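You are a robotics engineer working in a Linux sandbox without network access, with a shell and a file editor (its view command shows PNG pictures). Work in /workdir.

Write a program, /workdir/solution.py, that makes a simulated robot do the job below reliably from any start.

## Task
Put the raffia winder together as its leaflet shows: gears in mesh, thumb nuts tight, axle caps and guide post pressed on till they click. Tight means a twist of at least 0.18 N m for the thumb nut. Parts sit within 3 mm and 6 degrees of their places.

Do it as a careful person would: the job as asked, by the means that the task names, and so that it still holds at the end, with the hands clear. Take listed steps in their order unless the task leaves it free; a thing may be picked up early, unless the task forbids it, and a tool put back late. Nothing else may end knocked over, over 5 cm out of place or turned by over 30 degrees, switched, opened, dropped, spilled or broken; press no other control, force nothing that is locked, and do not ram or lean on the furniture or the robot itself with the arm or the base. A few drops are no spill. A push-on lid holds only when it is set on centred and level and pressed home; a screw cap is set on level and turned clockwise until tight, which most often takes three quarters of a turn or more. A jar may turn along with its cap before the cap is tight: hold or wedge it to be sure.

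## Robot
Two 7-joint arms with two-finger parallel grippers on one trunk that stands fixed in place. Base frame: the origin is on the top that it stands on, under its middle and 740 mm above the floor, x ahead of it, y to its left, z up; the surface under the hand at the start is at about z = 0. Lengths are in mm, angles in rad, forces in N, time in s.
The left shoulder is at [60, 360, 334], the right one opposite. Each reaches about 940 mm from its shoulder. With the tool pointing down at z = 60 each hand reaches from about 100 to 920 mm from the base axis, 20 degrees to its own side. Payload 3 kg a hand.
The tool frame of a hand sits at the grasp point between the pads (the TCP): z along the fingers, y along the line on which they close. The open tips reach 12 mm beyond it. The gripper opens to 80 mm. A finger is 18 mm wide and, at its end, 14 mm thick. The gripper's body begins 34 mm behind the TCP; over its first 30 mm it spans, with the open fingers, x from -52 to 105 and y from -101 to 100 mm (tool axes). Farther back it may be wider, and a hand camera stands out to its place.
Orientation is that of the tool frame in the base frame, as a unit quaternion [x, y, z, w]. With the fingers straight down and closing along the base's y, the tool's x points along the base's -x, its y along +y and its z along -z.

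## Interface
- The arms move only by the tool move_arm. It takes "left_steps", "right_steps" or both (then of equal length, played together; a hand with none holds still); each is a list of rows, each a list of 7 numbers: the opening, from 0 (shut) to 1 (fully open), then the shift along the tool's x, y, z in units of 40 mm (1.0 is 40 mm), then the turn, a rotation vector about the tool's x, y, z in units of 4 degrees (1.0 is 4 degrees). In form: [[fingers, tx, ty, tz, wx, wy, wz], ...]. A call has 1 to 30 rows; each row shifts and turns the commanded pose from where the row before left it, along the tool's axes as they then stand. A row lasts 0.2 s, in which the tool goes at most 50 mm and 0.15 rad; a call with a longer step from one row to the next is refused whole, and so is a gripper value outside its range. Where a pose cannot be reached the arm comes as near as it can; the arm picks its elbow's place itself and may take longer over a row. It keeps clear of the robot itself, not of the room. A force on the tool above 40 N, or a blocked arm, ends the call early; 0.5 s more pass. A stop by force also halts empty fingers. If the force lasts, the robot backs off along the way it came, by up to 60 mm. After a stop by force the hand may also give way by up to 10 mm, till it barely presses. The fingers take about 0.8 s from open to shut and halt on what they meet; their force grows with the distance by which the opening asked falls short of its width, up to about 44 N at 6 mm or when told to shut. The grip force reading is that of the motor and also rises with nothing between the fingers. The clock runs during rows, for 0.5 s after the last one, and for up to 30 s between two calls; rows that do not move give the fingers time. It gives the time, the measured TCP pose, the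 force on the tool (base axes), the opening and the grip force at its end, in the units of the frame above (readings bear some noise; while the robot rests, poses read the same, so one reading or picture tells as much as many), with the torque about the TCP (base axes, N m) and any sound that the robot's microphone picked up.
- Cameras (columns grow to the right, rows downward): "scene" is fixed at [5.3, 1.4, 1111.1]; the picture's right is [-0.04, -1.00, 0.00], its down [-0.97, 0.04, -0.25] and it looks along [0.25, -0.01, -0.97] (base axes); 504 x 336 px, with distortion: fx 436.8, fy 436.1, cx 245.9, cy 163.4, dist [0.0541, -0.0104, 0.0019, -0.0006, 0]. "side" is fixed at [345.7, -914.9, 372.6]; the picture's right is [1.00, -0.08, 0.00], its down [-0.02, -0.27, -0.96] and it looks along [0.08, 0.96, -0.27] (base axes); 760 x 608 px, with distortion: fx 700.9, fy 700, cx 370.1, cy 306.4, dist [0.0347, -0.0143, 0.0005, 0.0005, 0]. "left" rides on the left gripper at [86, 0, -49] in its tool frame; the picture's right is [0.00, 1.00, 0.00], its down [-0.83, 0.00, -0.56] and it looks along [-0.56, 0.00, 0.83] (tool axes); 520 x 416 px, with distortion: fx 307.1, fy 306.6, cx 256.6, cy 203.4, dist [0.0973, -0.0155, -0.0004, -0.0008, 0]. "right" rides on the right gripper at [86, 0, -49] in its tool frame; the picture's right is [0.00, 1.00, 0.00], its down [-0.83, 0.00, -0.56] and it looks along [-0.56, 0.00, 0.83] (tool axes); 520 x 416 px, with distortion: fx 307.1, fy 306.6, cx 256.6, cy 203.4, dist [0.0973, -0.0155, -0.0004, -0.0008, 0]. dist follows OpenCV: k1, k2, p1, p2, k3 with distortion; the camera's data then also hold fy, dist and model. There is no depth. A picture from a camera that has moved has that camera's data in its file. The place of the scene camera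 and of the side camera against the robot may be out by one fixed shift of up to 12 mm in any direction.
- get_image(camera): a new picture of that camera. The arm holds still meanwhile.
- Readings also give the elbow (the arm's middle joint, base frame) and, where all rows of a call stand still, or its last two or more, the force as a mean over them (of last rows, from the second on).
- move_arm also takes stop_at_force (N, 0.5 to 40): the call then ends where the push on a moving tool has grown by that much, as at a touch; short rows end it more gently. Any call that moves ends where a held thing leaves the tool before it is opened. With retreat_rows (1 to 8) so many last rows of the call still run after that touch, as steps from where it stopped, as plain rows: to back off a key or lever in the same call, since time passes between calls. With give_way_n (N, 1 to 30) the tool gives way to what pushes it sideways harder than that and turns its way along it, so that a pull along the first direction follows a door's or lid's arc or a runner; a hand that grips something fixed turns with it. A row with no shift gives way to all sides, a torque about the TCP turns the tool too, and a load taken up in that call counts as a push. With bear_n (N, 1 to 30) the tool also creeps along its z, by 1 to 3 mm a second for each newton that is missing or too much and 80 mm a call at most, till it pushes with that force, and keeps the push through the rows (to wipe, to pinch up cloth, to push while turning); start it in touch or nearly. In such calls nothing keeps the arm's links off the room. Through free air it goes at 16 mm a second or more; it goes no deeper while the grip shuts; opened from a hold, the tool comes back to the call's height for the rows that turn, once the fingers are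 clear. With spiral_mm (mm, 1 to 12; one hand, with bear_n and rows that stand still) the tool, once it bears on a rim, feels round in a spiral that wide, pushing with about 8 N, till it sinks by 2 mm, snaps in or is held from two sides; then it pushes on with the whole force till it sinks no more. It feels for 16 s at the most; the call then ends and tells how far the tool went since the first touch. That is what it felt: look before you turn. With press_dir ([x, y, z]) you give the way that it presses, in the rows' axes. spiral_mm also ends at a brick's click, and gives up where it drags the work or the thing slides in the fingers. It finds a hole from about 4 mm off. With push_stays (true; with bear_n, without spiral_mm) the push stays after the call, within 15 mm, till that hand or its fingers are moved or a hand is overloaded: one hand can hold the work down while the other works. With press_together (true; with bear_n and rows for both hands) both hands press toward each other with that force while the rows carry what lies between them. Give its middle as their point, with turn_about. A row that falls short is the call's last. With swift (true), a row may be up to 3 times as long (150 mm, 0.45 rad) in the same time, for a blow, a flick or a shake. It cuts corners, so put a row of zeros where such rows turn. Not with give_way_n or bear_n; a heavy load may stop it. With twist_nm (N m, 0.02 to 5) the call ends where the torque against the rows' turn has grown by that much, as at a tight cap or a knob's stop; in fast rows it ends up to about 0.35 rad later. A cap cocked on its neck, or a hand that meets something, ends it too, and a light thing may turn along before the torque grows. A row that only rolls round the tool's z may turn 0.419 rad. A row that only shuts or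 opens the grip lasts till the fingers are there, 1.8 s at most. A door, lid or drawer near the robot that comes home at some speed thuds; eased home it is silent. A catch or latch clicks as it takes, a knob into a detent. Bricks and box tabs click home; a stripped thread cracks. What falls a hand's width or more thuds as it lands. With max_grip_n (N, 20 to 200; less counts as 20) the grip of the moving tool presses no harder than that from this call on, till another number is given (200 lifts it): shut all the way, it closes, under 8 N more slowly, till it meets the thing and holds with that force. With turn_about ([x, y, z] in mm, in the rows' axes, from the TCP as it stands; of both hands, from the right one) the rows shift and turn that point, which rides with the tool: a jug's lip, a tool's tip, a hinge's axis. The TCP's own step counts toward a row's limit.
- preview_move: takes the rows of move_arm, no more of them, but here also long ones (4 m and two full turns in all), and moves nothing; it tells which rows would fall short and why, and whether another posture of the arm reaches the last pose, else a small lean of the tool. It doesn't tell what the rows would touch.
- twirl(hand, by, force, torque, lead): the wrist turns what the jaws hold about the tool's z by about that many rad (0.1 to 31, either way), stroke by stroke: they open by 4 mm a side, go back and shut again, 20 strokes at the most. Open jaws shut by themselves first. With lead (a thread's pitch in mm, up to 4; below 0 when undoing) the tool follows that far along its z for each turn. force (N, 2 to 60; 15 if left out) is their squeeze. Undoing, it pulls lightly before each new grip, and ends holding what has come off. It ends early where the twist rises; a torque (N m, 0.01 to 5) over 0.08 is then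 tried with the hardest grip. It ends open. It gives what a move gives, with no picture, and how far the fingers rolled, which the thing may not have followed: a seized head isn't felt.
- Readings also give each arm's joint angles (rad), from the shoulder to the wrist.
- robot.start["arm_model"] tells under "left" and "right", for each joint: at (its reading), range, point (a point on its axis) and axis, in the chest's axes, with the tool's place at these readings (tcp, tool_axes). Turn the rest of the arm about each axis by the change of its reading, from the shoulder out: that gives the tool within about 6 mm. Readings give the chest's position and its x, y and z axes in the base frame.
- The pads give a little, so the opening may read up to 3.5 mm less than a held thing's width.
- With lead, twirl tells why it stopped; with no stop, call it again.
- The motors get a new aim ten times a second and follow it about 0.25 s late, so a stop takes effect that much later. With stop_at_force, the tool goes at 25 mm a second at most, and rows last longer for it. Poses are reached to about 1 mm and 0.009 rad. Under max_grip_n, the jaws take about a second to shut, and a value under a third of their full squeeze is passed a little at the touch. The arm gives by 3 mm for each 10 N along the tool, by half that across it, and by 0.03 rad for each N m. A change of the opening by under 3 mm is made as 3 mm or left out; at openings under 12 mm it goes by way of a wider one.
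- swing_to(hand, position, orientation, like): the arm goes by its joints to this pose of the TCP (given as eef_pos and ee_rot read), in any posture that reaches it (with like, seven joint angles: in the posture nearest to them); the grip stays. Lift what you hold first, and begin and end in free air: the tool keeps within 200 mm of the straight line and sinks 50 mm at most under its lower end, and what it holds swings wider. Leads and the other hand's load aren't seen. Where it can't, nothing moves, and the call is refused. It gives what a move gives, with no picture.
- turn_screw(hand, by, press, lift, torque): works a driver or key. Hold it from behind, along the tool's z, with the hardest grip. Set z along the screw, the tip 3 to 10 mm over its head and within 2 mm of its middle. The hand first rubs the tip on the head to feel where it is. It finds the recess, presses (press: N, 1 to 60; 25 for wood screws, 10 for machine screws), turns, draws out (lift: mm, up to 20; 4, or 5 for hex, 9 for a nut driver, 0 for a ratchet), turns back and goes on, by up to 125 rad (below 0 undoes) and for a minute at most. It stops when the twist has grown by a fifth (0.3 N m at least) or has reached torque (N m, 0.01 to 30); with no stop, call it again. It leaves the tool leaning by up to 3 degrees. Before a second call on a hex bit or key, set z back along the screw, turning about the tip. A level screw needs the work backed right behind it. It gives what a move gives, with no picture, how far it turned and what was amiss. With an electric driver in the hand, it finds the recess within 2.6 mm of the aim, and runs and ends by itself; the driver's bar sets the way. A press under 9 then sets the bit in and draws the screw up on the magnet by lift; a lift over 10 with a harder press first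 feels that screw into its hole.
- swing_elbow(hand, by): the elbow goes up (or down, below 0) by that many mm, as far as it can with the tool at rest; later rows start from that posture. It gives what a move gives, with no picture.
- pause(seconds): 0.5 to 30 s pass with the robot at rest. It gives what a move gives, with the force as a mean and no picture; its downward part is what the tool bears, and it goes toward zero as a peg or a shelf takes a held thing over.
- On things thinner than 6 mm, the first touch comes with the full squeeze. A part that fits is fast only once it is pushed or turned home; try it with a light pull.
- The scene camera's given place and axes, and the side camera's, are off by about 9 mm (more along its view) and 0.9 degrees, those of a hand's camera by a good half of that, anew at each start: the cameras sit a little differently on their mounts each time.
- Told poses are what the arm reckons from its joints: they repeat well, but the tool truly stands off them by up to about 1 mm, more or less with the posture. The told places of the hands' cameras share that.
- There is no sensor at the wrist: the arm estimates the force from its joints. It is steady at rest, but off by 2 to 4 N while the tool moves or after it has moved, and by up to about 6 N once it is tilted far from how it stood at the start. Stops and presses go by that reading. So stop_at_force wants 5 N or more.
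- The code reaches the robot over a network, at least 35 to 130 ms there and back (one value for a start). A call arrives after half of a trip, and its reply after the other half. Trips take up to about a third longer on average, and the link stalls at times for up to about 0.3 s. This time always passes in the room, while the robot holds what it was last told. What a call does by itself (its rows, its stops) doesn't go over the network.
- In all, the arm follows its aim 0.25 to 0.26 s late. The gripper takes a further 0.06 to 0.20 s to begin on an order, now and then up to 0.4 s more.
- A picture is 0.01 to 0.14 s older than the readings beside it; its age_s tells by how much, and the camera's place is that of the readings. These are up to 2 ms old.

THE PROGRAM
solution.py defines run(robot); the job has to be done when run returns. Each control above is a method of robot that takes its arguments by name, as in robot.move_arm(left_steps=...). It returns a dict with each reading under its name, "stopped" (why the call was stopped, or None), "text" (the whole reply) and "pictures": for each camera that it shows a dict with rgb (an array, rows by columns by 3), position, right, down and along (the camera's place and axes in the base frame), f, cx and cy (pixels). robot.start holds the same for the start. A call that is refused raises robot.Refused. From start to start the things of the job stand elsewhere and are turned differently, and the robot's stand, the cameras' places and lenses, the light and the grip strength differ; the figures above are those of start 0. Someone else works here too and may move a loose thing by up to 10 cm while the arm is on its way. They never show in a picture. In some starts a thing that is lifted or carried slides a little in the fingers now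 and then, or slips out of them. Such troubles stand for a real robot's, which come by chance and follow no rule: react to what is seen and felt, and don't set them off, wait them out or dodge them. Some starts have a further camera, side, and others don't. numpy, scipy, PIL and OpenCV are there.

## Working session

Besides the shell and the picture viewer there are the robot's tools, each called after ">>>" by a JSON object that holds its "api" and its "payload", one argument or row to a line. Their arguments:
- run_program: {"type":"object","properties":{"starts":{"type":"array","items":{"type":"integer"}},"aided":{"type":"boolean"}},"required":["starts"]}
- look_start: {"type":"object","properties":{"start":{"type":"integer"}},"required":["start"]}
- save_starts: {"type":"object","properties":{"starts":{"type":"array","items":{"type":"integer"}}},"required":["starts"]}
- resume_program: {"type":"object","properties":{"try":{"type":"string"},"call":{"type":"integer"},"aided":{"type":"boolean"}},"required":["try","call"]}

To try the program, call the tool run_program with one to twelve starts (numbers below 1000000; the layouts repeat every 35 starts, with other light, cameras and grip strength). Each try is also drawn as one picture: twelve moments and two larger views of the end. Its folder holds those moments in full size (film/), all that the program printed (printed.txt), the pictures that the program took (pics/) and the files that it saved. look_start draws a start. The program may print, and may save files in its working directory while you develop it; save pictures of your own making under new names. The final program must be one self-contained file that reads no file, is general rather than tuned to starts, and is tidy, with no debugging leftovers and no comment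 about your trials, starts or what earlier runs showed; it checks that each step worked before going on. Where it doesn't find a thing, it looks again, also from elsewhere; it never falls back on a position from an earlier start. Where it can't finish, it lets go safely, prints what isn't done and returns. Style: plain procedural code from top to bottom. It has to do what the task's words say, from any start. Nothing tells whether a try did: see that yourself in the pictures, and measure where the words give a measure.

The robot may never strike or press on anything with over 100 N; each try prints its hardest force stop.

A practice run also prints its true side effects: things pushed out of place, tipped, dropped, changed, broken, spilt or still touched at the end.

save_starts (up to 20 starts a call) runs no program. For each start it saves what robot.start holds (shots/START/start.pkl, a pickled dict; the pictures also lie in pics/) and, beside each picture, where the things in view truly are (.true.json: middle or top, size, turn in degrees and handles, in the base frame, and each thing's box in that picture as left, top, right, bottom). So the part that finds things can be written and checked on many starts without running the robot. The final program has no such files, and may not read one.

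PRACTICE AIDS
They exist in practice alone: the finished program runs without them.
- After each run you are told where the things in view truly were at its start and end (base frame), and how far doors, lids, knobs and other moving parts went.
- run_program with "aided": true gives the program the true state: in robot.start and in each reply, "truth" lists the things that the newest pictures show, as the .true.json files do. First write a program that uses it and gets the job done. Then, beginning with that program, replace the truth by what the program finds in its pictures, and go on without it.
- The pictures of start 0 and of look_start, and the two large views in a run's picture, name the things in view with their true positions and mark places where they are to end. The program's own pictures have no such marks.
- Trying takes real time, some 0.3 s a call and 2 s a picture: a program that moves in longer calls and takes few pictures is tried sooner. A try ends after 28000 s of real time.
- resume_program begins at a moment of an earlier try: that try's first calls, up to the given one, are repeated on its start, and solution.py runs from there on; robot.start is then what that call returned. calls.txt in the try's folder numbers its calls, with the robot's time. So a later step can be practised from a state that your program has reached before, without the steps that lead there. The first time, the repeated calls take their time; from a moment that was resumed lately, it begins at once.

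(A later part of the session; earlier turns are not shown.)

```bash
cd /workdir; cat src/d_motion.py src/e_map.py
```

```text
# ------------------------------------------------------------------------------- room for the arm

def other_hand(hand):
    return HANDS[1 - HANDS.index(hand)]


def tool_axes(yaw, tilt=0, roll=0):
    """The fingers point down; a positive tilt lifts the camera, and a roll lifts one finger."""
    return turn(z=yaw) @ turn(x=roll) @ turn(y=tilt) * [-1, 1, -1]


def to_polar(hand, tool):
    """Bearing and distance from the shoulder, height, and the tool's yaw from that bearing, tilt and roll."""
    out = tool[0] - SHOULDER[hand]
    bearing = np.degrees(np.arctan2(out[1], out[0]))
    yaw, roll, tilt = Rotation.from_matrix(tool[1] * [-1, 1, -1]).as_euler('ZXY', degrees=True)
    middle = WRIST_MIDDLE * SIDE[hand]
    return np.array([bearing, np.hypot(*out[:2]), tool[0][2], wrap(yaw - bearing - middle) + middle, tilt, roll])


def from_polar(hand, polar):
    bearing, distance, height, yaw, tilt, roll = polar
    return SHOULDER[hand] * [1, 1, 0] + turn(z=bearing) @ [distance, 0, height], tool_axes(bearing + yaw, tilt, roll)


def forearm(hand, tool):
    """Points from the wrist to the raised elbow, and the wrist's distance from the shoulder."""
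    flange = placed(tool, [0, 0, -207])
    wrist = flange + 88 * tool[1] @ unit(local((flange, tool[1]), SHOULDER[hand]) * [1, 1, 0])
    span, along = np.linalg.norm(wrist - SHOULDER[hand]), unit(wrist - SHOULDER[hand])
    foot = (327 ** 2 - 393 ** 2 + span ** 2) / (2 * span)
    elbow = SHOULDER[hand] + foot * along + np.sqrt(max(327 ** 2 - foot ** 2, 0)) * unit(UP - along * along[2])
    return np.vstack([flange, wrist + np.outer([0, 0.2, 0.4, 0.7, 1], elbow - wrist)]), span


def exertion(hand, tool):
    """How much a pose takes of the arm's reach outward and inward, and of the forearm's turn; 1 is all."""
    points, span = forearm(hand, tool)
    arm = turn(z=np.degrees(np.arctan2(*(points[1] - SHOULDER[hand])[1::-1])))
    (out, _, up), (ahead, aside, down) = (points[1] - points[-1]) @ arm, tool[1][:, 2] @ arm
    bend = np.arctan2(-down, ahead) - np.arctan2(-up, out) - 0.1
    return np.array([span / SPANS[1], SPANS[0] / span, np.arctan2(abs(aside), np.sin(min(bend, 1.5))) / 1.15])


def strain(hand, tool):
    """How awkward a pose is for the arm; infinite where it is out of reach."""
    yaw = to_polar(hand, tool)[3]
    hand_line = placed(tool, [[0, 0, 0], [0, 0, -207]])
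    crowding = 235 / np.linalg.norm((hand_line - SHOULDER[other_hand(hand)])[:, :2], axis=1).min()
    hunch = 224 / np.linalg.norm((placed(tool, [0, 0, -125]) - SHOULDER[hand])[:2])
    limits = np.array([abs(yaw - WRIST_MIDDLE * SIDE[hand]) / WRIST_RANGE, crowding, hunch, *exertion(hand, tool)])
    return (yaw / 250) ** 2 + limits ** [8, 8, 40, 8, 16, 2] @ [1, 1, 4, 2, 3, 2] if limits.max() < 1 else np.inf


@functools.cache
def surface(kind):
    """Points spread over a thing, in its own frame."""
    if kind == 'wall':
        return mesh([0], range(-1000, 1001, 40), range(20, 701, 40))
    if kind == 'leaflet':
        front = np.outer(np.linspace(0, 306, 30), LEAFLET_SLOPE)
        profile = np.vstack([front, line(front[-1], [215, 0, 0], 10)[0]])
        return (profile[:, None] + mesh([0], np.linspace(-209, 209, 31), [2])).reshape(-1, 3)
    points = []
    for x, y, bottom, top, radius in solids(kind):
        step = max(8, radius / 2.5)
        points += [ring(x, y, z, radius, int(8 + radius / 2))[0] for z in np.arange(top, bottom, -1.5 * step)]
        points += [ring(x, y, top, r, int(4 + r / 2))[0] for r in np.arange(radius - step, 0, -step)]
    points += [ring(*mark, 8)[0] for mark in SHAPES[kind].get('rings', [])]
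    points += [[[0, y, top]] for y, (_, top) in PINS.items() if kind == 'base']
    for _, top, half_x, half_y in SHAPES[kind].get('blocks', []):
        points.append(mesh(*[np.linspace(-half, half, int(2 + half / 5)) for half in (half_x, half_y)], [top]))
    return np.vstack(points)


def cloud_of(things):
    """The points of all the things, and the number of the thing that each belongs to."""
    clouds = [placed(thing['pose'], surface(thing['kind'])) for thing in things]
    return np.vstack(clouds), np.repeat(np.arange(len(clouds)), [len(cloud) for cloud in clouds])


def box_gaps(points, boxes):
    """How far each point lies from the nearest of the boxes."""
    x, y, z = points.T[..., None]
    beyond = np.array([np.maximum(boxes[:, 0] - x, x - boxes[:, 1]), np.maximum(boxes[:, 2] - y, y - boxes[:, 3]),
                       np.maximum(z - boxes[:, 4], -200 - z)])
    return np.sqrt((np.maximum(beyond, 0) ** 2).sum(0).min(1))


def hand_boxes(opening):
    fingers = FINGER_BOXES + np.array([0, 0, 1, 1, 0]) * opening / 2
    return np.vstack([BODY_BOXES, fingers, fingers[:, [0, 1, 3, 2, 4]] * [1, 1, -1, -1, 1]])


def lowest_corner(tool, boxes):
    return placed(tool, np.stack([boxes[:, [i, j, 4]] for i in (0, 1) for j in (2, 3)]))[..., 2].min()


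def gaps(hand, tool, opening, cloud, below=1, load=None):
    """How far the arm and its load stay from each thing, and last from the table.

    Whatever lies more than `below` under the fingertips and the load doesn't count.
    """
    (points, owners), boxes = cloud, hand_boxes(opening)
    carried = load and compose(tool, load['grip'])
    bottom = bottom_of(load['kind'], carried) if load else np.inf
    lowest = min(lowest_corner(tool, boxes), bottom)
    near = (points[:, 2] > lowest - below) & (np.abs(points - placed(tool, [0, 0, -90])).max(1) < 190)
    found = box_gaps(local(tool, points[near]), boxes)
    if load:
        under = np.maximum(bottom - points[near, 2], 0)
        found = np.minimum(found, np.hypot(beside(load['kind'], carried, points[near]), under))
    result = np.full(owners[-1] + 2, 99.0)
    np.minimum.at(result, owners[near], found)
    high = (points[:, 2] > 110) & (np.abs(points[:, :2] - SHOULDER[hand][:2]).max(1) > 80)
    np.minimum.at(result, owners[high], cdist(points[high], forearm(hand, tool)[0]).min(1) - 68)
    result[-1] = lowest_corner(tool, BODY_BOXES)
    return result


def pose_cost(hand, tool, opening, cloud):
    """How awkward and how cramped a pose is; infinite where it won't do."""
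    cost = strain(hand, tool)
    if cost == np.inf:
        return cost
    room = gaps(hand, tool, opening, cloud)
    return cost + (30 / room ** 2).sum() if room.min() > 0.5 else np.inf


def leg_between(hand, first, last):
    """Closely spaced poses on an arc round the shoulder."""
    bearing, outward, rise, yaw, tilt, roll = last - first
    length = np.linalg.norm([np.radians(bearing) * max(first[1], last[1]), outward, rise])
    count = int(np.ceil(max(length / 23, np.linalg.norm([bearing + yaw, tilt, roll]) / 4) - 0.02))
    return [from_polar(hand, first + (last - first) * (i + 1) / count) for i in range(count)]


def route(hand, start, goal, lean, height, near):
    """The legs of a way up to a height, across, perhaps nearer to the shoulder, and down.

    The way up and down leans with the tool and toward the shoulder by the two shares of lean.
    On the nearest way across, which passes the mast, the tool hangs straight.
    """
    ends = []
    for end in (start, goal):
        way = (1 - lean[0]) * UP - lean[0] * end[1][:, 2] + lean[1] * unit((SHOULDER[hand] - end[0]) * [1, 1, 0])
        ends.append(to_polar(hand, shifted(end, way * (height - end[0][2]) / way[2])))
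    detour = [np.array([end[0], near, height, *end[3:] * (near > 300)]) for end in ends if near]
    corners = [to_polar(hand, start), ends[0], *detour, ends[1], to_polar(hand, goal)]
    return [leg_between(hand, a, b) for a, b in zip(corners, corners[1:])]


def routes(hand, start, goal, opening, cloud, load):
    """Clear ways from one pose to another: the lowest one for each lean, with ever less room round them."""
    hanging = start[0][2] - bottom_of(load['kind'], compose(start, load['grip'])) if load else 0
    floor = 65 + max(TIPS + 5, hanging)
    heights = sorted({max(height, floor, start[0][2], goal[0][2]) for height in (0, 130, 170, 210, 260, 320, 400)})
    for margin, lean in itertools.product((15, 4, 2), ((0, 0), (0.7, 0), (0, 0.5), (0, -0.5))):
        for height, near in itertools.product(heights, (None, 430, 340, 260)):
            legs = route(hand, start, goal, lean, height, near)
            checks = [(pose, margin if 0 < i < len(legs) - 1 else 2) for i, leg in enumerate(legs) for pose in leg]
            if all((exertion(hand, pose) < [1.01, 1.03, 1.1]).all() for pose, _ in checks) and all(
                    gaps(hand, pose, opening, cloud, room, load).min() > room for pose, room in checks):
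                yield [pose for leg in legs for pose in leg[::-2][::-1] + leg[-1:]] + [goal]
                break


# ----------------------------------------------------------------------------------------- moving

def call(control, **arguments):
    """Calls one of the robot's controls and keeps the readings."""
    reply = getattr(state['robot'], control)(**arguments)
    state['reading'] = {**state['reading'], **reply}
    state['clicked'] |= any(sound in str(reply.get('heard')) for sound in ('snap', 'click'))
    return reply


def tool_pose(hand):
    reading = state['reading']
    return np.array(reading[hand + '_eef_pos'], float), Rotation.from_quat(reading[hand + '_ee_rot']).as_matrix()


def grip_width(hand):
    return state['reading'][hand + '_grip_width']


def all_things(*without):
    return [thing for thing in state['fixed'] + state['fitted'] + state['loose']
            if not any(thing is other for other in without)]


def rows_along(hand, poses, step):
    """The rows that lead from the tool's pose through the poses, at most `step` long each."""
    rows, start = [], tool_pose(hand)
    for end in poses:
        shift, spin = end[0] - start[0], turn_vector(start[1].T @ end[1])
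        count = int(max(np.linalg.norm(shift), np.linalg.norm(spin) / 0.175) / step) + 1
        for i in range(count):
            axes = start[1] @ turn(*spin * i / count)
            rows.append([state['opening'][hand] / 80, *(shift @ axes / count / 40), *(spin / count / 4)])
        start = end
    return np.array(rows).tolist()


def move(hand, poses, step=48, rest=0, **options):
    """Moves the tool through the poses and rests for some rows; gives the last reply."""
    rows = rows_along(hand, poses, step) + [[state['opening'][hand] / 80, 0, 0, 0, 0, 0, 0]] * rest
    for first in range(0, len(rows), 30):
        reply = call('move_arm', **{hand + '_steps': rows[first:first + 30]}, **options)
        if reply['stopped']:
            break
    load = state['load'][hand]
    if load and (grip_width(hand) < load['width'] / 2 or 'left the tool' in str(reply['stopped'])):
        state['load'][hand] = None
        note_fall(load['kind'], tool_pose(hand)[0])
        raise Slip(f'the {load["kind"]} slipped from the fingers')
    return reply


def note_fall(kind, place):
    """Notes that a part lies near a place in an unknown attitude, and is to be looked for next."""
    state['last seen'][kind] = place * [1, 1, 0]
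    state['fallen'].add(kind)
    state['to find'].add(kind)


def set_opening(hand, opening, **options):
    state['opening'][hand] = opening
    move(hand, [], rest=1, **options)


def travel(hand, goal, opening=None):
    """Takes the tool to a pose in free air by a clear way; tells whether it got there."""
    width = max(grip_width(hand), opening or 0)
    ways = routes(hand, tool_pose(hand), goal, width, cloud_of(all_things()), state['load'][hand])
    for poses in itertools.islice(ways, 6):
        outline_rows = rows_along(hand, poses[::-1 - len(poses) // 26][::-1], 1000)
        if 'every row is in reach' in call('preview_move', **{hand + '_steps': outline_rows})['text']:
            state['opening'][hand] = state['opening'][hand] if opening is None else opening
            state['parked'][hand] = False
            if move(hand, poses, rest=1)['stopped']:
                raise Trouble(f'the {hand} arm was stopped on its way')
            if np.linalg.norm(forearm(hand, goal)[0][-1] - state['reading'][hand + '_elbow']) > 90:
                call('swing_elbow', hand=hand, by=300)
            return np.linalg.norm(tool_pose(hand)[0] - goal[0]) < 5
    return False


def settle(hand, goal):
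    """Takes out what is left between the tool's pose and the goal."""
    for _ in range(2):
        position, axes = tool_pose(hand)
        if np.linalg.norm((goal[0] - position)[:2]) > 0.8 or np.linalg.norm(turn_vector(axes.T @ goal[1])) > 0.4:
            move(hand, [goal], step=15, rest=1)


def park(hand, busy=None):
    """Takes an arm well clear of the work and of the place where the other one is to be busy."""
    def clear(tool):
        return busy is None or np.linalg.norm((tool[0] - busy)[:2]) > 270

    if state['parked'][hand] and clear(tool_pose(hand)):
        return
    goals = [from_polar(hand, [SIDE[hand] * bearing, distance, height, 0, 0, 0])
             for bearing in (55, 35, 15, -5, -25, -135) for distance, height in ((400, 330), (340, 420), (270, 330))]
    for goal in sorted(goals, key=clear, reverse=True):
        if gaps(hand, goal, 80, cloud_of(all_things())).min() > 45 and travel(hand, goal):
            state['parked'][hand] = True
            return
    raise Trouble(f'the {hand} arm finds no way out')


def look(hand):
    """A new view from a hand's camera."""
    view = make_view(call('get_image', camera=hand)['pictures'][hand], opening=grip_width(hand))
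    view.update(hand=hand, tool=compose(view['told'], inverse(state['mount'][hand])))
    return corrected(view, state['fix'][hand])


def viewpoint(target, distance, yaw, tilt=0):
    """The tool pose from which the hand's camera has the target in the middle of its picture."""
    axes = tool_axes(yaw, tilt)
    return target - axes @ (CAMERA_PLACE + distance * CAMERA_LOOK), axes


def look_from(hand, poses):
    """A view from the first of the poses that the hand gets to, or None."""
    cloud = cloud_of(all_things())
    for pose in poses:
        if strain(hand, pose) < np.inf and gaps(hand, pose, 80, cloud, 15).min() > 15:
            park(other_hand(hand), pose[0])
            if travel(hand, pose):
                return look(hand)
    return None


# ------------------------------------------------------------------------ keeping track of things

def loose(kind):
    """The loose parts of a kind that are known, the surest first and no more than there can be."""
    fitted = sum(part['kind'] == kind for part in state['fitted'])
    parts = sorted((part for part in state['loose'] if part['kind'] == kind), key=lambda part: -part['score'])
    return parts[:LOOSE.get(kind, 1) - fitted]


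def missing(kind):
    held = [load for load in state['load'].values() if load]
    return LOOSE.get(kind, 1) - len(loose(kind)) - sum(part['kind'] == kind for part in state['fitted'] + held)


def forget(part):
    for name in ('loose', 'fitted'):
        state[name] = [other for other in state[name] if other is not part]
    state['last seen'][part['kind']] = part['pose'][0] * [1, 1, 0]


def on_free_table(place):
    """Whether a place lies in the kit's part of the table, and not under the base or the guard."""
    x, y, _ = local(state['kit']['right'], place)
    covers = [thing for thing in all_things() if thing['kind'] in ('base', 'guard')]
    return -400 < x < WALL[0] and abs(y) < 580 and not level_at(place, covers)


def take_in(view):
    """Brings the list of loose parts up to date with a view."""
    eye = view['camera'][0]
    for part in [part for part in state['loose'] if part['kind'] in LOOSE]:
        others = all_things(part)
        if edges_in(view, part['kind'], part['pose'], others)[2] > 0.8:
            pose, score = examine(view, part['kind'], part['pose'], others)
            nearer = np.linalg.norm(eye - pose[0]) < max(230, np.linalg.norm(part['eye'] - pose[0]))
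            still_there = part['score'] > SURE and np.linalg.norm(pose[0] - part['pose'][0]) < 2
            if nearer and score < DOUBTFUL - 0.15 * still_there:
                forget(part)
            elif nearer or score > part['score']:
                part.update(pose=pose, score=max(score, part['score'] * still_there), eye=eye)
    parts = [part for part in state['loose'] if part['kind'] in LOOSE]
    for thing in sightings(view, [kind for kind in LOOSE if loose(kind) or missing(kind)], all_things(*parts)):
        kind, pose = thing['kind'], thing['pose']
        if (bottom_of(kind, pose) > 3 or on_free_table(middle_of(kind, pose))) and not any(
                part['kind'] == kind and explained(thing, part) for part in parts):
            parts.append(thing)
    state['loose'] = [part for part in state['loose'] if part['kind'] not in LOOSE] + without_rivals(parts)
    state['loose'] = [part for part in state['loose']
                      if part['score'] > SURE + 0.1 or any(part is other for other in loose(part['kind']))]


def view_of(target, distance, side=0, tilts=(28, 42, 12, 55)):
    """A view of a place on the table, by whichever hand gets there, if possible turned to a side by that angle."""
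    for hand in sorted(HANDS, key=lambda hand: np.linalg.norm(target - SHOULDER[hand])):
        bearing = to_polar(hand, upright(target))[0]
        yaws = sorted((0, -40, 40, -80, 80), key=lambda yaw: abs(yaw - side))
        view = look_from(hand, [viewpoint(target, distance, bearing + yaw, tilt) for yaw in yaws for tilt in tilts])
        if view:
            return view
    return None


def search_long(kind):
    """Looks from three sides at once for the guard or the post, round where it was last seen."""
    near, home = state['last seen'][kind], compose(state['kit']['right'], upright(HOMES[kind]))
    for place in near + mesh([0, -130], [0, -150, 150], [0]) @ home[1].T:
        views = [view_of(place, 300)] + [view_of(place, 260, side, (0, 12, 28)) for side in (-80, 80)]
        views = [view for view in views if view]
        if views:
            pose, score = find_long(views, kind, [home, *long_hints(views[0], kind, place)], all_things())
            if score > 0.8 * DOUBTFUL:
                state['loose'].append(dict(kind=kind, pose=pose, score=1))
                return


def search_for(kinds):
    """Looks closely at doubtful parts, round where missing ones were last seen, and then all over the table."""
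    def doubtful():
        return [part for kind in kinds for part in loose(kind) if part['score'] < SURE]

    if kinds[0] in HOMES:
        search_long(kinds[0])
        return
    last = [state['last seen'][kind] for kind in kinds if kind in state['last seen']]
    grid = np.vstack([mesh([-260, -30], [-420, -210, 0, 210, 420], [0]), mesh([190], [-400, 400], [0])])
    grid = sorted(placed(state['kit']['right'], grid), key=lambda at: np.linalg.norm(at - last[0]) if last else at[1])
    looks = [(place, 240, side) for place in last for side in (0, -70, 70)]
    looks += [(place, distance, side) for distance, side in ((300, 0), (240, 70), (240, -70)) for place in grid]
    while True:
        part = next((part for part in doubtful() if part.get('looks', 0) < 2), None)
        if part:
            view = view_of(part['pose'][0], 190, 70 * part.get('looks', 0))
            part['looks'] = part.get('looks', 0) + 1
        elif looks and (doubtful() or any(missing(kind) for kind in kinds)):
            view = view_of(*looks.pop(0))
        else:
            return
        if view:
            take_in(view)


def set_kit(kit, leaflet):
    state['kit'] = dict.fromkeys(HANDS, kit)
    state['fixed'] = fixtures(kit, leaflet)
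    state['loose'] = [dict(kind=kind, pose=compose(kit, upright(place)), score=1) for kind, place in HOMES.items()]


def survey():
    """Finds the base and the leaflet, calibrates the hand cameras and lists the loose parts."""
    kit, _ = find_base([make_view(state['robot'].start['pictures']['scene'])], [380, 0], 400, range(-88, 90, 4))
    set_kit(kit, compose(kit, upright([150, 0, 0])))
    places = placed(kit, [[170, 340, 0], [-150, 370, 0], [-130, 130, 0], [-130, -130, 0], [-150, -370, 0], [170, -340, 0]])
    views = [view for view in (view_of(place, 390) for place in places) if view]
    kit, match = find_base(views, kit[0], 60, yaw_of(kit[1]) + np.arange(-6, 7))
    if match < 0.4:
        raise Trouble('the base is not to be seen')
    set_kit(kit, find_leaflet(views, kit))
    kits = {}
    for hand in HANDS[::-1]:
        state['fix'][hand], kits[hand], close = calibrate_hand(hand, kit)
        views += close
    views = [corrected(view, state['fix'][view['hand']]) for view in views]
    set_kit(kits['right'], find_leaflet(views, kits['right']))
    state['kit'] = kits
    for view in views:
        take_in(view)
    search_for(list(LOOSE))


def calibrate_hand(hand, kit):
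    """Looks at the base from several sides; gives the camera's fix, the kit's pose and the views."""
    views = []
    for yaw, along in ((-90, 0), (-45, -40), (0, -110), (0, 110), (45, 40), (90, 0)):
        poses = [viewpoint(placed(kit, [0, y, 30]), distance, yaw_of(kit[1]) + yaw, tilt)
                 for y in (along, along + 70 * SIDE[hand], along - 70 * SIDE[hand])
                 for distance, tilt in ((235, 0), (260, 12))]
        views.append(look_from(hand, poses))
    views = [view for view in views if view]
    fix, kit, match = calibrate(views, kit) if len(views) >= 3 else (None, None, 0)
    if match < 0.4:
        raise Trouble(f'the {hand} camera does not make out the base')
    return fix, kit, views
```

```bash
cd /workdir; cat src/f_parts.py
```

```text
# ------------------------------------------------------------------------------- handling one part

def standing(part):
    return lean_of(part['kind'], part['pose']) < 10 or part['kind'] == 'guard'


def holds_of(part):
    """The widths at which a part can be gripped, and where the fingertips go. A fallen one is held by its body."""
    kind, pose = part['kind'], part['pose']
    if standing(part):
        return [(SHAPES[kind]['hold'][0], pose[0] + SHAPES[kind]['hold'][1] * UP)]
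    _, _, bottom, top, radius = solids(kind)[0]
    holds, lowest = [], max(bottom_of(kind, pose), 0) + 1.7
    for along, half in POST_HOLDS if kind == 'post' else [((bottom + top) / 2, radius)]:
        middle = placed(pose, [0, 0, along])
        holds.append((2 * half, middle - UP * min(8, middle[2] - lowest)))
    return holds


def hold_at(part, tool):
    return min(holds_of(part), key=lambda hold: np.linalg.norm((hold[1] - tool[0])[:2]))


def load_of(part, tool):
    """A part as the fingers hold it from this pose: its grip, how far they shift it, and how wide they open."""
    position, axes = compose(inverse(tool), part['pose'])
    width, tips = hold_at(part, tool)
    shift = local(tool, tips)[1]
    return dict(kind=part['kind'], grip=(position - [0, shift, 0], axes), width=width, shift=abs(shift),
                opening=min(width + 12 + 2 * abs(shift), 80), standing=standing(part))


def guard_grips(pose):
    """Tool poses across the guard, with costs. Near the leaflet they are off its middle and rolled away."""
    lifting = mesh((5, 2.5, 0, -1), (0, 4), (0, 4, 8), range(-42, 43, 7), (90, -90))
    sliding = mesh([-0.5], (4, 8), [14], (-100, -42, -28, 28, 42, 100), (90, -90))
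    for depth, roll, off, along, yaw in np.vstack([lifting, sliding]):
        sunk = depth + (22 + off / 2) * np.sin(np.radians(roll))
        tool = compose(pose, ([-off, along, TIPS - sunk], turn(y=-roll) @ tool_axes(yaw)))
        if lowest_corner(tool, hand_boxes(min(56 + 2 * off, 80))) > 0.5:
            firmness = abs(along) / 50 if off > ONLY_SLID else (along / 40) ** 2 + (5 - depth) ** 2 / 6
            yield tool, firmness + roll / 4 + off / 8


def grips_of(part, tilts):
    """Tool poses from which a part can be gripped, with costs. A fallen one needs scope for tilting the tool."""
    kind, pose = part['kind'], part['pose']
    if kind == 'guard':
        yield from guard_grips(pose)
        return
    axis, stances = pose[1][:, 2], [(tilt, 0) for tilt in tilts] + [(0, -4), (0, 4), (tilts[-1], 4)]
    yaws = range(0, 360, 15) if abs(axis[2]) > 0.98 else np.degrees(np.arctan2(axis[1], axis[0])) + np.array([0, 180])
    for (_, tips), (tilt, off), yaw in itertools.product(holds_of(part), stances, yaws):
        axes, middle = tool_axes(yaw, tilt), np.array([off - 5 * np.sin(np.radians(tilt)), 0, 8])
        lowest = min(axes[2] @ ([x, 0, TIPS] - middle) for x in (-9, 9))
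        left = min(lean_of(kind, (tips, tool_axes(0, end) @ axes.T @ pose[1])) for end in (-28, 55))
        cost = (tilt / 22) ** 2 if standing(part) else (left - max(lean_of(kind, pose) - 85, 0)) / 5
        yield (tips - lowest * UP - axes @ middle, axes), cost + abs(off) / 4


def backed_off(tool, distance=60):
    return shifted(tool, distance * unit(UP - tool[1][:, 2]))


def tool_at(seat, grip, lowest=0):
    """The tool's pose for a part on its seat, or above that if the tool may go no lower."""
    tool = compose(seat, inverse(grip))
    return shifted(tool, UP * max(0, lowest - tool[0][2]))


def hover(seat, grip, job):
    """The tool's pose for a part that hangs above its seat, clear of the pin."""
    return compose(shifted(seat, UP * (job['tip'] + 14 - seat[0][2])), inverse(grip))


def seat_options(hand, load, job, cloud, known):
    """The job's seats that a load reaches, with their costs, the cheapest first."""
    options, opening = [], min(load['width'] + 8, 80)
    for seat in job['seats']:
        tool = tool_at(seat, load['grip'], job['lowest'])
        key = hand, *np.round(tool[0]), *np.round(tool[1].flat, 2)
        if key not in known:
            above = hover(seat, load['grip'], job)
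            target, eye = local(state['kit'][hand], placed(above, [[0, 0, 0], CAMERA_PLACE]))
            known[key] = pose_cost(hand, tool, opening, cloud) + strain(hand, above) / 4
            known[key] += 2 * behind_shape('base', target[None], eye, 8)[0]
            known[key] += sum(pose_cost(hand, (tool[0], turn(z=swing) @ tool[1]), opening + 4, cloud) / 4
                              for swing in job.get('swing', ()))
        options.append((known[key], seat))
    return sorted((option for option in options if option[0] < np.inf), key=lambda option: option[0])


def grip_options(part, tilts, without=()):
    """The hands and tool poses that can take a part, with their costs, the cheapest first."""
    cloud, options = cloud_of(all_things(*without)), []
    for tool, cost in grips_of(part, tilts):
        for hand in HANDS:
            tried = any(hand == other and np.linalg.norm(pose[0] - tool[0]) < 12
                        and np.linalg.norm(turn_vector(pose[1].T @ tool[1])) < 7 for other, pose in state['no good'])
            if not tried and strain(hand, backed_off(tool)) < np.inf:
                options.append((cost + pose_cost(hand, tool, load_of(part, tool)['opening'], cloud), hand, tool))
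    return sorted((option for option in options if option[0] < np.inf), key=lambda option: option[0])


def direct_plan(part, job, without=()):
    """The cost, hand and tool pose of the best grip that takes a part straight to its seat."""
    cloud, known, best = cloud_of(all_things(part, *without)), {}, (np.inf, None, None)
    tilts = job['tilts'] if standing(part) else ALL_TILTS
    for cost, hand, tool in grip_options(part, tilts, without) if standing(part) or part['kind'] == 'post' else ():
        cost += 0.4 * state['parked'][hand]
        if cost < best[0]:
            seats = seat_options(hand, load_of(part, tool), job, cloud, known)
            if seats and cost + seats[0][0] < best[0]:
                best = cost + seats[0][0], hand, tool
    return best


def look_closely(part, view, tool):
    """Measures a part anew from nearby; gives the tool pose that follows it, or None if it lies otherwise."""
    kind, before, tips = part['kind'], part['pose'], hold_at(part, tool)[1]
    take_in(view)
    if kind not in LOOSE:
        others, free = all_things(part), kind in state['fallen']
        pose, _ = search_pose([view], kind, before, mesh(range(-4, 5), range(-4, 5), [0]), range(-2, 3), others)
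        part['pose'], match = fit_pose([view], kind, pose, np.array([2, 2, 0.2 + free, free, free, 1]), others)
        if match < 0.2:
            forget(part)
            note_fall(kind, before[0])
    agreement = before[1][:, 2] @ part['pose'][1][:, 2]
    if all(other is not part for other in state['loose']) or (
            abs(agreement) if kind in EITHER_WAY_UP else agreement) < np.cos(np.radians(6)):
        return None
    if kind == 'guard':
        return compose(part['pose'], compose(inverse(before), tool))
    return shifted(tool, hold_at(part, tool)[1] - tips)


def note_miss(part, hand, tool):
    """Notes a grip that has failed. A doubtful part that cannot be gripped is taken for something else."""
    state['no good'].append((hand, tool))
    part['misses'] = part.get('misses', 0) + 1
    if part['misses'] >= 3 and part['kind'] in LOOSE and part['score'] < SURE + 0.1:
        forget(part)
        state['fixed'].append(part)


def pick_up(part, hand, tool):
    """Looks at a part from nearby, grips it and lifts it; tells whether it is in the hand.

    A part that the fingers have to shift far is only slid to where the next grip can be a firm one.
    """
    load = load_of(part, tool)
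    park(other_hand(hand), tool[0])
    if not travel(hand, backed_off(tool), load['opening']):
        state['no good'].append((hand, tool))
        return False
    tool = look_closely(part, look(hand), tool)
    if not tool or pose_cost(hand, tool, load['opening'], cloud_of(all_things())) == np.inf:
        return False
    touched = move(hand, [backed_off(tool, 40), tool], step=5, rest=1, stop_at_force=10)['stopped']
    if np.linalg.norm(tool_pose(hand)[0] - tool[0]) < (2.5 if touched else 5):
        set_opening(hand, 0, max_grip_n=20 if part['kind'] in SOFT or load['shift'] > ONLY_SLID else 200)
    if not -5 < grip_width(hand) - load['width'] < 2:
        note_miss(part, hand, tool)
    elif load['shift'] > ONLY_SLID:
        part['pose'] = shifted(part['pose'], (compose(tool, load['grip'])[0] - part['pose'][0]) * [1, 1, 0])
    else:
        forget(part)
        state['load'][hand] = load_of(part, tool_pose(hand))
    if not state['load'][hand]:
        set_opening(hand, min(load['opening'], load['width'] + 12))
        move(hand, [backed_off(tool)], step=20)
        return False
    points = cloud_of(all_things())[0]
    above = points[beside(part['kind'], part['pose'], points) < 3, 2].max(initial=0) - bottom_of(part['kind'], part['pose'])
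    move(hand, [shifted(tool, UP * (above + 15)) if above > 30 else backed_off(tool)], step=20)
    return True


def check_grip(hand, view):
    """Looks how the held part sits, and whether it has slid or swung in the fingers; gives its outline's match."""
    load, tool = state['load'][hand], view['tool']
    kind, frame = load['kind'], turn(z=to_polar(hand, tool)[[0, 3]].sum())
    yaws = np.arange(-12, 12.1, 1.5) if 'teeth' in SHAPES[kind] else [0]
    along, spin = 3 if kind == 'guard' else 0.8, 3 * ('period' in SHAPES[kind])
    shifts = mesh(np.linspace(-along, along, 9), [0], [0]) @ frame.T
    pose, _ = search_pose([view], kind, compose(tool, load['grip']), shifts, yaws)
    kept = fit_pose([view], kind, pose, np.array([along, 0.1, 0.3, 0, 0.1, spin]), frame=frame)
    swings = [compose((np.array([0, 0, 6]), turn(y=swing)), shifted(compose(inverse(tool), pose), [0, 0, -6]))
              for swing in np.arange(-10, 10.1, 2)]
    shifts = mesh(range(-3, 4), [0], np.arange(-9, 1.1, 0.5)) @ frame.T
    slid = max((search_pose([view], kind, compose(tool, grip), shifts) for grip in swings), key=lambda found: found[1])
    slid = fit_pose([view], kind, slid[0], np.array([1, 0.1, 1, 0.5, 2, spin]), frame=frame)
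    pose, match = slid if slid[1] > kept[1] + 0.12 else kept
    if match > 0.25:
        load['grip'] = compose(inverse(tool), pose)
    return match


def let_go(hand):
    """Opens the fingers; gives the part as it is left."""
    load = state['load'][hand]
    part = dict(kind=load['kind'], pose=compose(tool_pose(hand), load['grip']), score=1, eye=tool_pose(hand)[0])
    state['load'][hand] = None
    set_opening(hand, min(load['width'] + 8, 80))
    return part


def rise(hand, clear_of):
    """Lifts the fingers well above the given height."""
    tool = tool_pose(hand)
    move(hand, [shifted(tool, UP * max(45, clear_of + 30 - tool[0][2]))], step=20, rest=1)


def spot_job(load, spot, cloud):
    """The job of leaving a part on a place of the table, turned any way that leaves room round it.

    A fallen part is tilted toward upright with the tool, as far as the hand clears the table with a small drop.
    The post, which cannot stand, is laid flat.
    """
    kind, options = load['kind'], []
    for axes in [tool_axes(0, tilt) @ load['grip'][1] for tilt in END_TILTS]:
        seat = resting(kind, spot, axes)
        drop = max(0, 3.5 - lowest_corner(tool_at(seat, load['grip']), hand_boxes(0)))
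        options.append((abs(lean_of(kind, seat) - 90 * (kind == 'post')) + drop ** 2 / 8, axes, drop))
    _, axes, drop = (0, np.eye(3), 0) if load['standing'] else min(options, key=lambda option: option[0])
    seats = [shifted(resting(kind, spot, turn(z=yaw) @ axes), drop * UP) for yaw in range(0, 360, 15)]
    return dict(seats=[seat for seat in seats if beside(kind, seat, cloud[0]).min() > 20], spot=spot, lowest=0,
                tip=16 + seats[0][0][2])


def best_spots(part, hand, load, toward, cost_after):
    """The cost of leaving a part on the free place that best suits what is to come, and the best few such jobs."""
    cloud = cloud_of(all_things(part))
    spots = mesh(range(120, 561, 20), range(-500, 501, 20), [0])
    room = cdist(spots[:, :2], cloud[0][:, :2]).min(1) + 1
    cramped = (70 / room) ** 2 * (1 if load['standing'] else 4)
    detour = cdist(spots, [part['pose'][0], toward]).sum(1) / 250
    options = []
    for i in np.argsort(detour + cramped):
        if len(options) < 12 and room[i] > 40 and on_free_table(spots[i]) and all(
                np.linalg.norm(spots[i] - job['spot']) > 55 for _, job in options):
            job = spot_job(load, spots[i], cloud)
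            for cost, seat in seat_options(hand, load, job, cloud, {})[:1]:
                cost += cost_after(dict(part, pose=seat if part['kind'] == 'post' else upright(spots[i], yaw_of(seat[1]))))
                options.append((cost + detour[i] / 2 + cramped[i] / 2 * (not load['standing']), job))
    options.sort(key=lambda option: option[0])
    return options[0][0] if options else np.inf, [job for _, job in options[:4]]


def set_down(hand, jobs):
    """Leaves the held part on the first free place that it gets to, or else right below; tells which it was."""
    load, cloud = state['load'][hand], cloud_of(all_things())
    options = ((seat, job) for job in jobs for _, seat in seat_options(hand, load, job, cloud, {})[:2])
    seat = next((seat for seat, job in options if travel(hand, hover(seat, load['grip'], job))), None)
    if seat and load['standing']:
        check_grip(hand, look(hand))
    tool = tool_pose(hand)
    lowest = tool_at(seat, load['grip'])[0][2] - 2 if seat else TIPS
    move(hand, [shifted(tool, UP * (lowest - tool[0][2]))], step=4, stop_at_force=7)
    part = let_go(hand)
    if seat and load['standing'] and lean_of(load['kind'], part['pose']) < 15:
        state['loose'].append(dict(part, pose=upright(part['pose'][0] * [1, 1, 0], yaw_of(part['pose'][1]))))
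    else:
        note_fall(load['kind'], tool[0])
    rise(hand, part['pose'][0][2] + height_of(load['kind']))
    return bool(seat)


def aside_plan(part, toward, cost_after):
    """The cost, hand, tool pose and jobs of the best way to stand a part elsewhere on the table."""
    options, best = grip_options(part, ALL_TILTS), (np.inf, None, None, None)
    for hand in HANDS:
        for cost, _, tool in [option for option in options if option[1] == hand][:1 if standing(part) else 3]:
            if cost + 3 < best[0]:
                spot_cost, jobs = best_spots(part, hand, load_of(part, tool), toward, cost_after)
                best = min(best, (cost + spot_cost, hand, tool, jobs), key=lambda plan: plan[0])
    return best


def clear_away(part, place):
    """The plan that takes a part well away from a place."""
    return aside_plan(part, part['pose'][0], lambda left: (90 / (beside(left['kind'], left['pose'], place) + 1)) ** 4)


def next_move(kind, job):
    """The part to pick up next for a job, the hand, its pose, and the jobs of setting it down on the way, if any.

    A part that lies on the work comes first. One that no grip takes straight to its seat goes by way of the
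    table, and one that is hemmed in is freed. If none is to be seen, it may lie under the guard.
    """
    parts = [part for part in loose(kind) if bottom_of(kind, part['pose']) > 8] or loose(kind)
    plans = [(*direct_plan(part, job), None, part) for part in parts] + [(np.inf, None, None, None, None)]
    for part in parts:
        if min(plan[0] for plan in plans) > GOOD_PLAN:
            plan = aside_plan(part, job['seats'][0][0], lambda left: direct_plan(left, job, [part])[0])
            plans.append((*plan, part))
    for part, other in itertools.product(parts, state['loose']):
        if min(plan[0] for plan in plans) > 2 * GOOD_PLAN and other is not part and other['kind'] != 'post' and \
                beside(other['kind'], other['pose'], part['pose'][0]) < 110:
            for freed, _, _ in grip_options(part, ALL_TILTS, [other])[:1]:
                cost, *plan = clear_away(other, part['pose'][0])
                plans.append((cost + freed + (3 if standing(part) else 12), *plan, other))
    for guard in [guard for guard in loose('guard') if guard['pose'][0][2] > 8 and not parts]:
        state['last seen'][kind] = guard['pose'][0] * [1, 1, 0]
        plans.append((*clear_away(guard, guard['pose'][0]), guard))
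    _, hand, tool, aside, part = min(plans, key=lambda plan: plan[0])
    return part if hand else None, hand, tool, aside


def shoves(part):
    """Hands and poses of the shut fingers that push a part along its length to where it can be gripped."""
    kind, pose = part['kind'], part['pose']
    cloud, firm = cloud_of(all_things(part)), cloud_of(state['fixed'] + state['fitted'])[0]
    firm = firm[np.abs(firm[:, 2] - bottom_of(kind, pose) - 14) < 12]
    for distance, sign in itertools.product(range(30, 271, 30), (1, -1)):
        middle, half = middle_of(kind, pose), sign * half_length(kind, pose)
        way = unit(half * [1, 1, 0])
        ahead, aside, _ = ((firm - middle - half) @ np.array([way, np.cross(UP, way), UP]).T).T
        blocked = (ahead > 0) & (ahead < distance) & (np.abs(aside) < holds_of(part)[0][0] / 2 - 4)
        if not blocked.any() and grip_options(dict(part, pose=shifted(pose, distance * way)), ALL_TILTS, state['loose']):
            options = []
            for hand, yaw, tilt in itertools.product(HANDS, range(0, 360, 90), (0, -15, 25, 45)):
                axes = tool_axes(np.degrees(np.arctan2(way[1], way[0])) + yaw, tilt)
                start = middle - half - 24 * way, axes
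                start = shifted(start, UP * (start[0][2] - 1.2 - lowest_corner(start, hand_boxes(0)[-5:])))
                poses = [shifted(start, along * way) for along in np.linspace(0, distance + 12, 12)]
                options.append((sum(pose_cost(hand, tool, 0, cloud) for tool in poses) + abs(tilt), hand, poses))
            yield from [option[1:] for option in sorted(options, key=lambda option: option[0]) if option[0] < np.inf][:2]


def shove(part):
    """Pushes a fallen part out of a narrow place; tells whether the fingers have got at it."""
    for hand, poses in shoves(part) if part['kind'] == 'guard' or not standing(part) else ():
        park(other_hand(hand), poses[0][0])
        if travel(hand, backed_off(poses[0]), 0):
            if not move(hand, poses[:1], step=5, rest=1, stop_at_force=10)['stopped']:
                move(hand, poses[-1:], step=5, stop_at_force=12)
            forget(part)
            note_fall(part['kind'], part['pose'][0] + tool_pose(hand)[0] - poses[0][0])
            move(hand, [backed_off(tool_pose(hand))], step=20)
            return True
    return False


def fetch(kind, job):
    """Gets a part into a hand, in a grip that suits its seat; gives the hand."""
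    searched, pushes = False, 0
    for _ in range(30):
        while state['to find']:
            searched = state['to find'] == {kind}
            search_for([state['to find'].pop()])
        if not searched and not any(part['score'] > SURE for part in loose(kind)):
            search_for([kind])
        part, hand, tool, aside = next_move(kind, job)
        searched = bool(part) and part['kind'] != kind
        if not part:
            pushes += 1
            if pushes > 3 or not any(shove(part) for part in loose(kind)):
                raise Trouble(f'the {kind} cannot be gripped' if loose(kind) else f'no {kind} is to be seen')
        elif pick_up(part, hand, tool):
            if not aside:
                return hand
            if not set_down(hand, aside):
                state['no good'].append((hand, tool))
            searched = False
    raise Trouble(f'the {kind} does not stay in the fingers')
```

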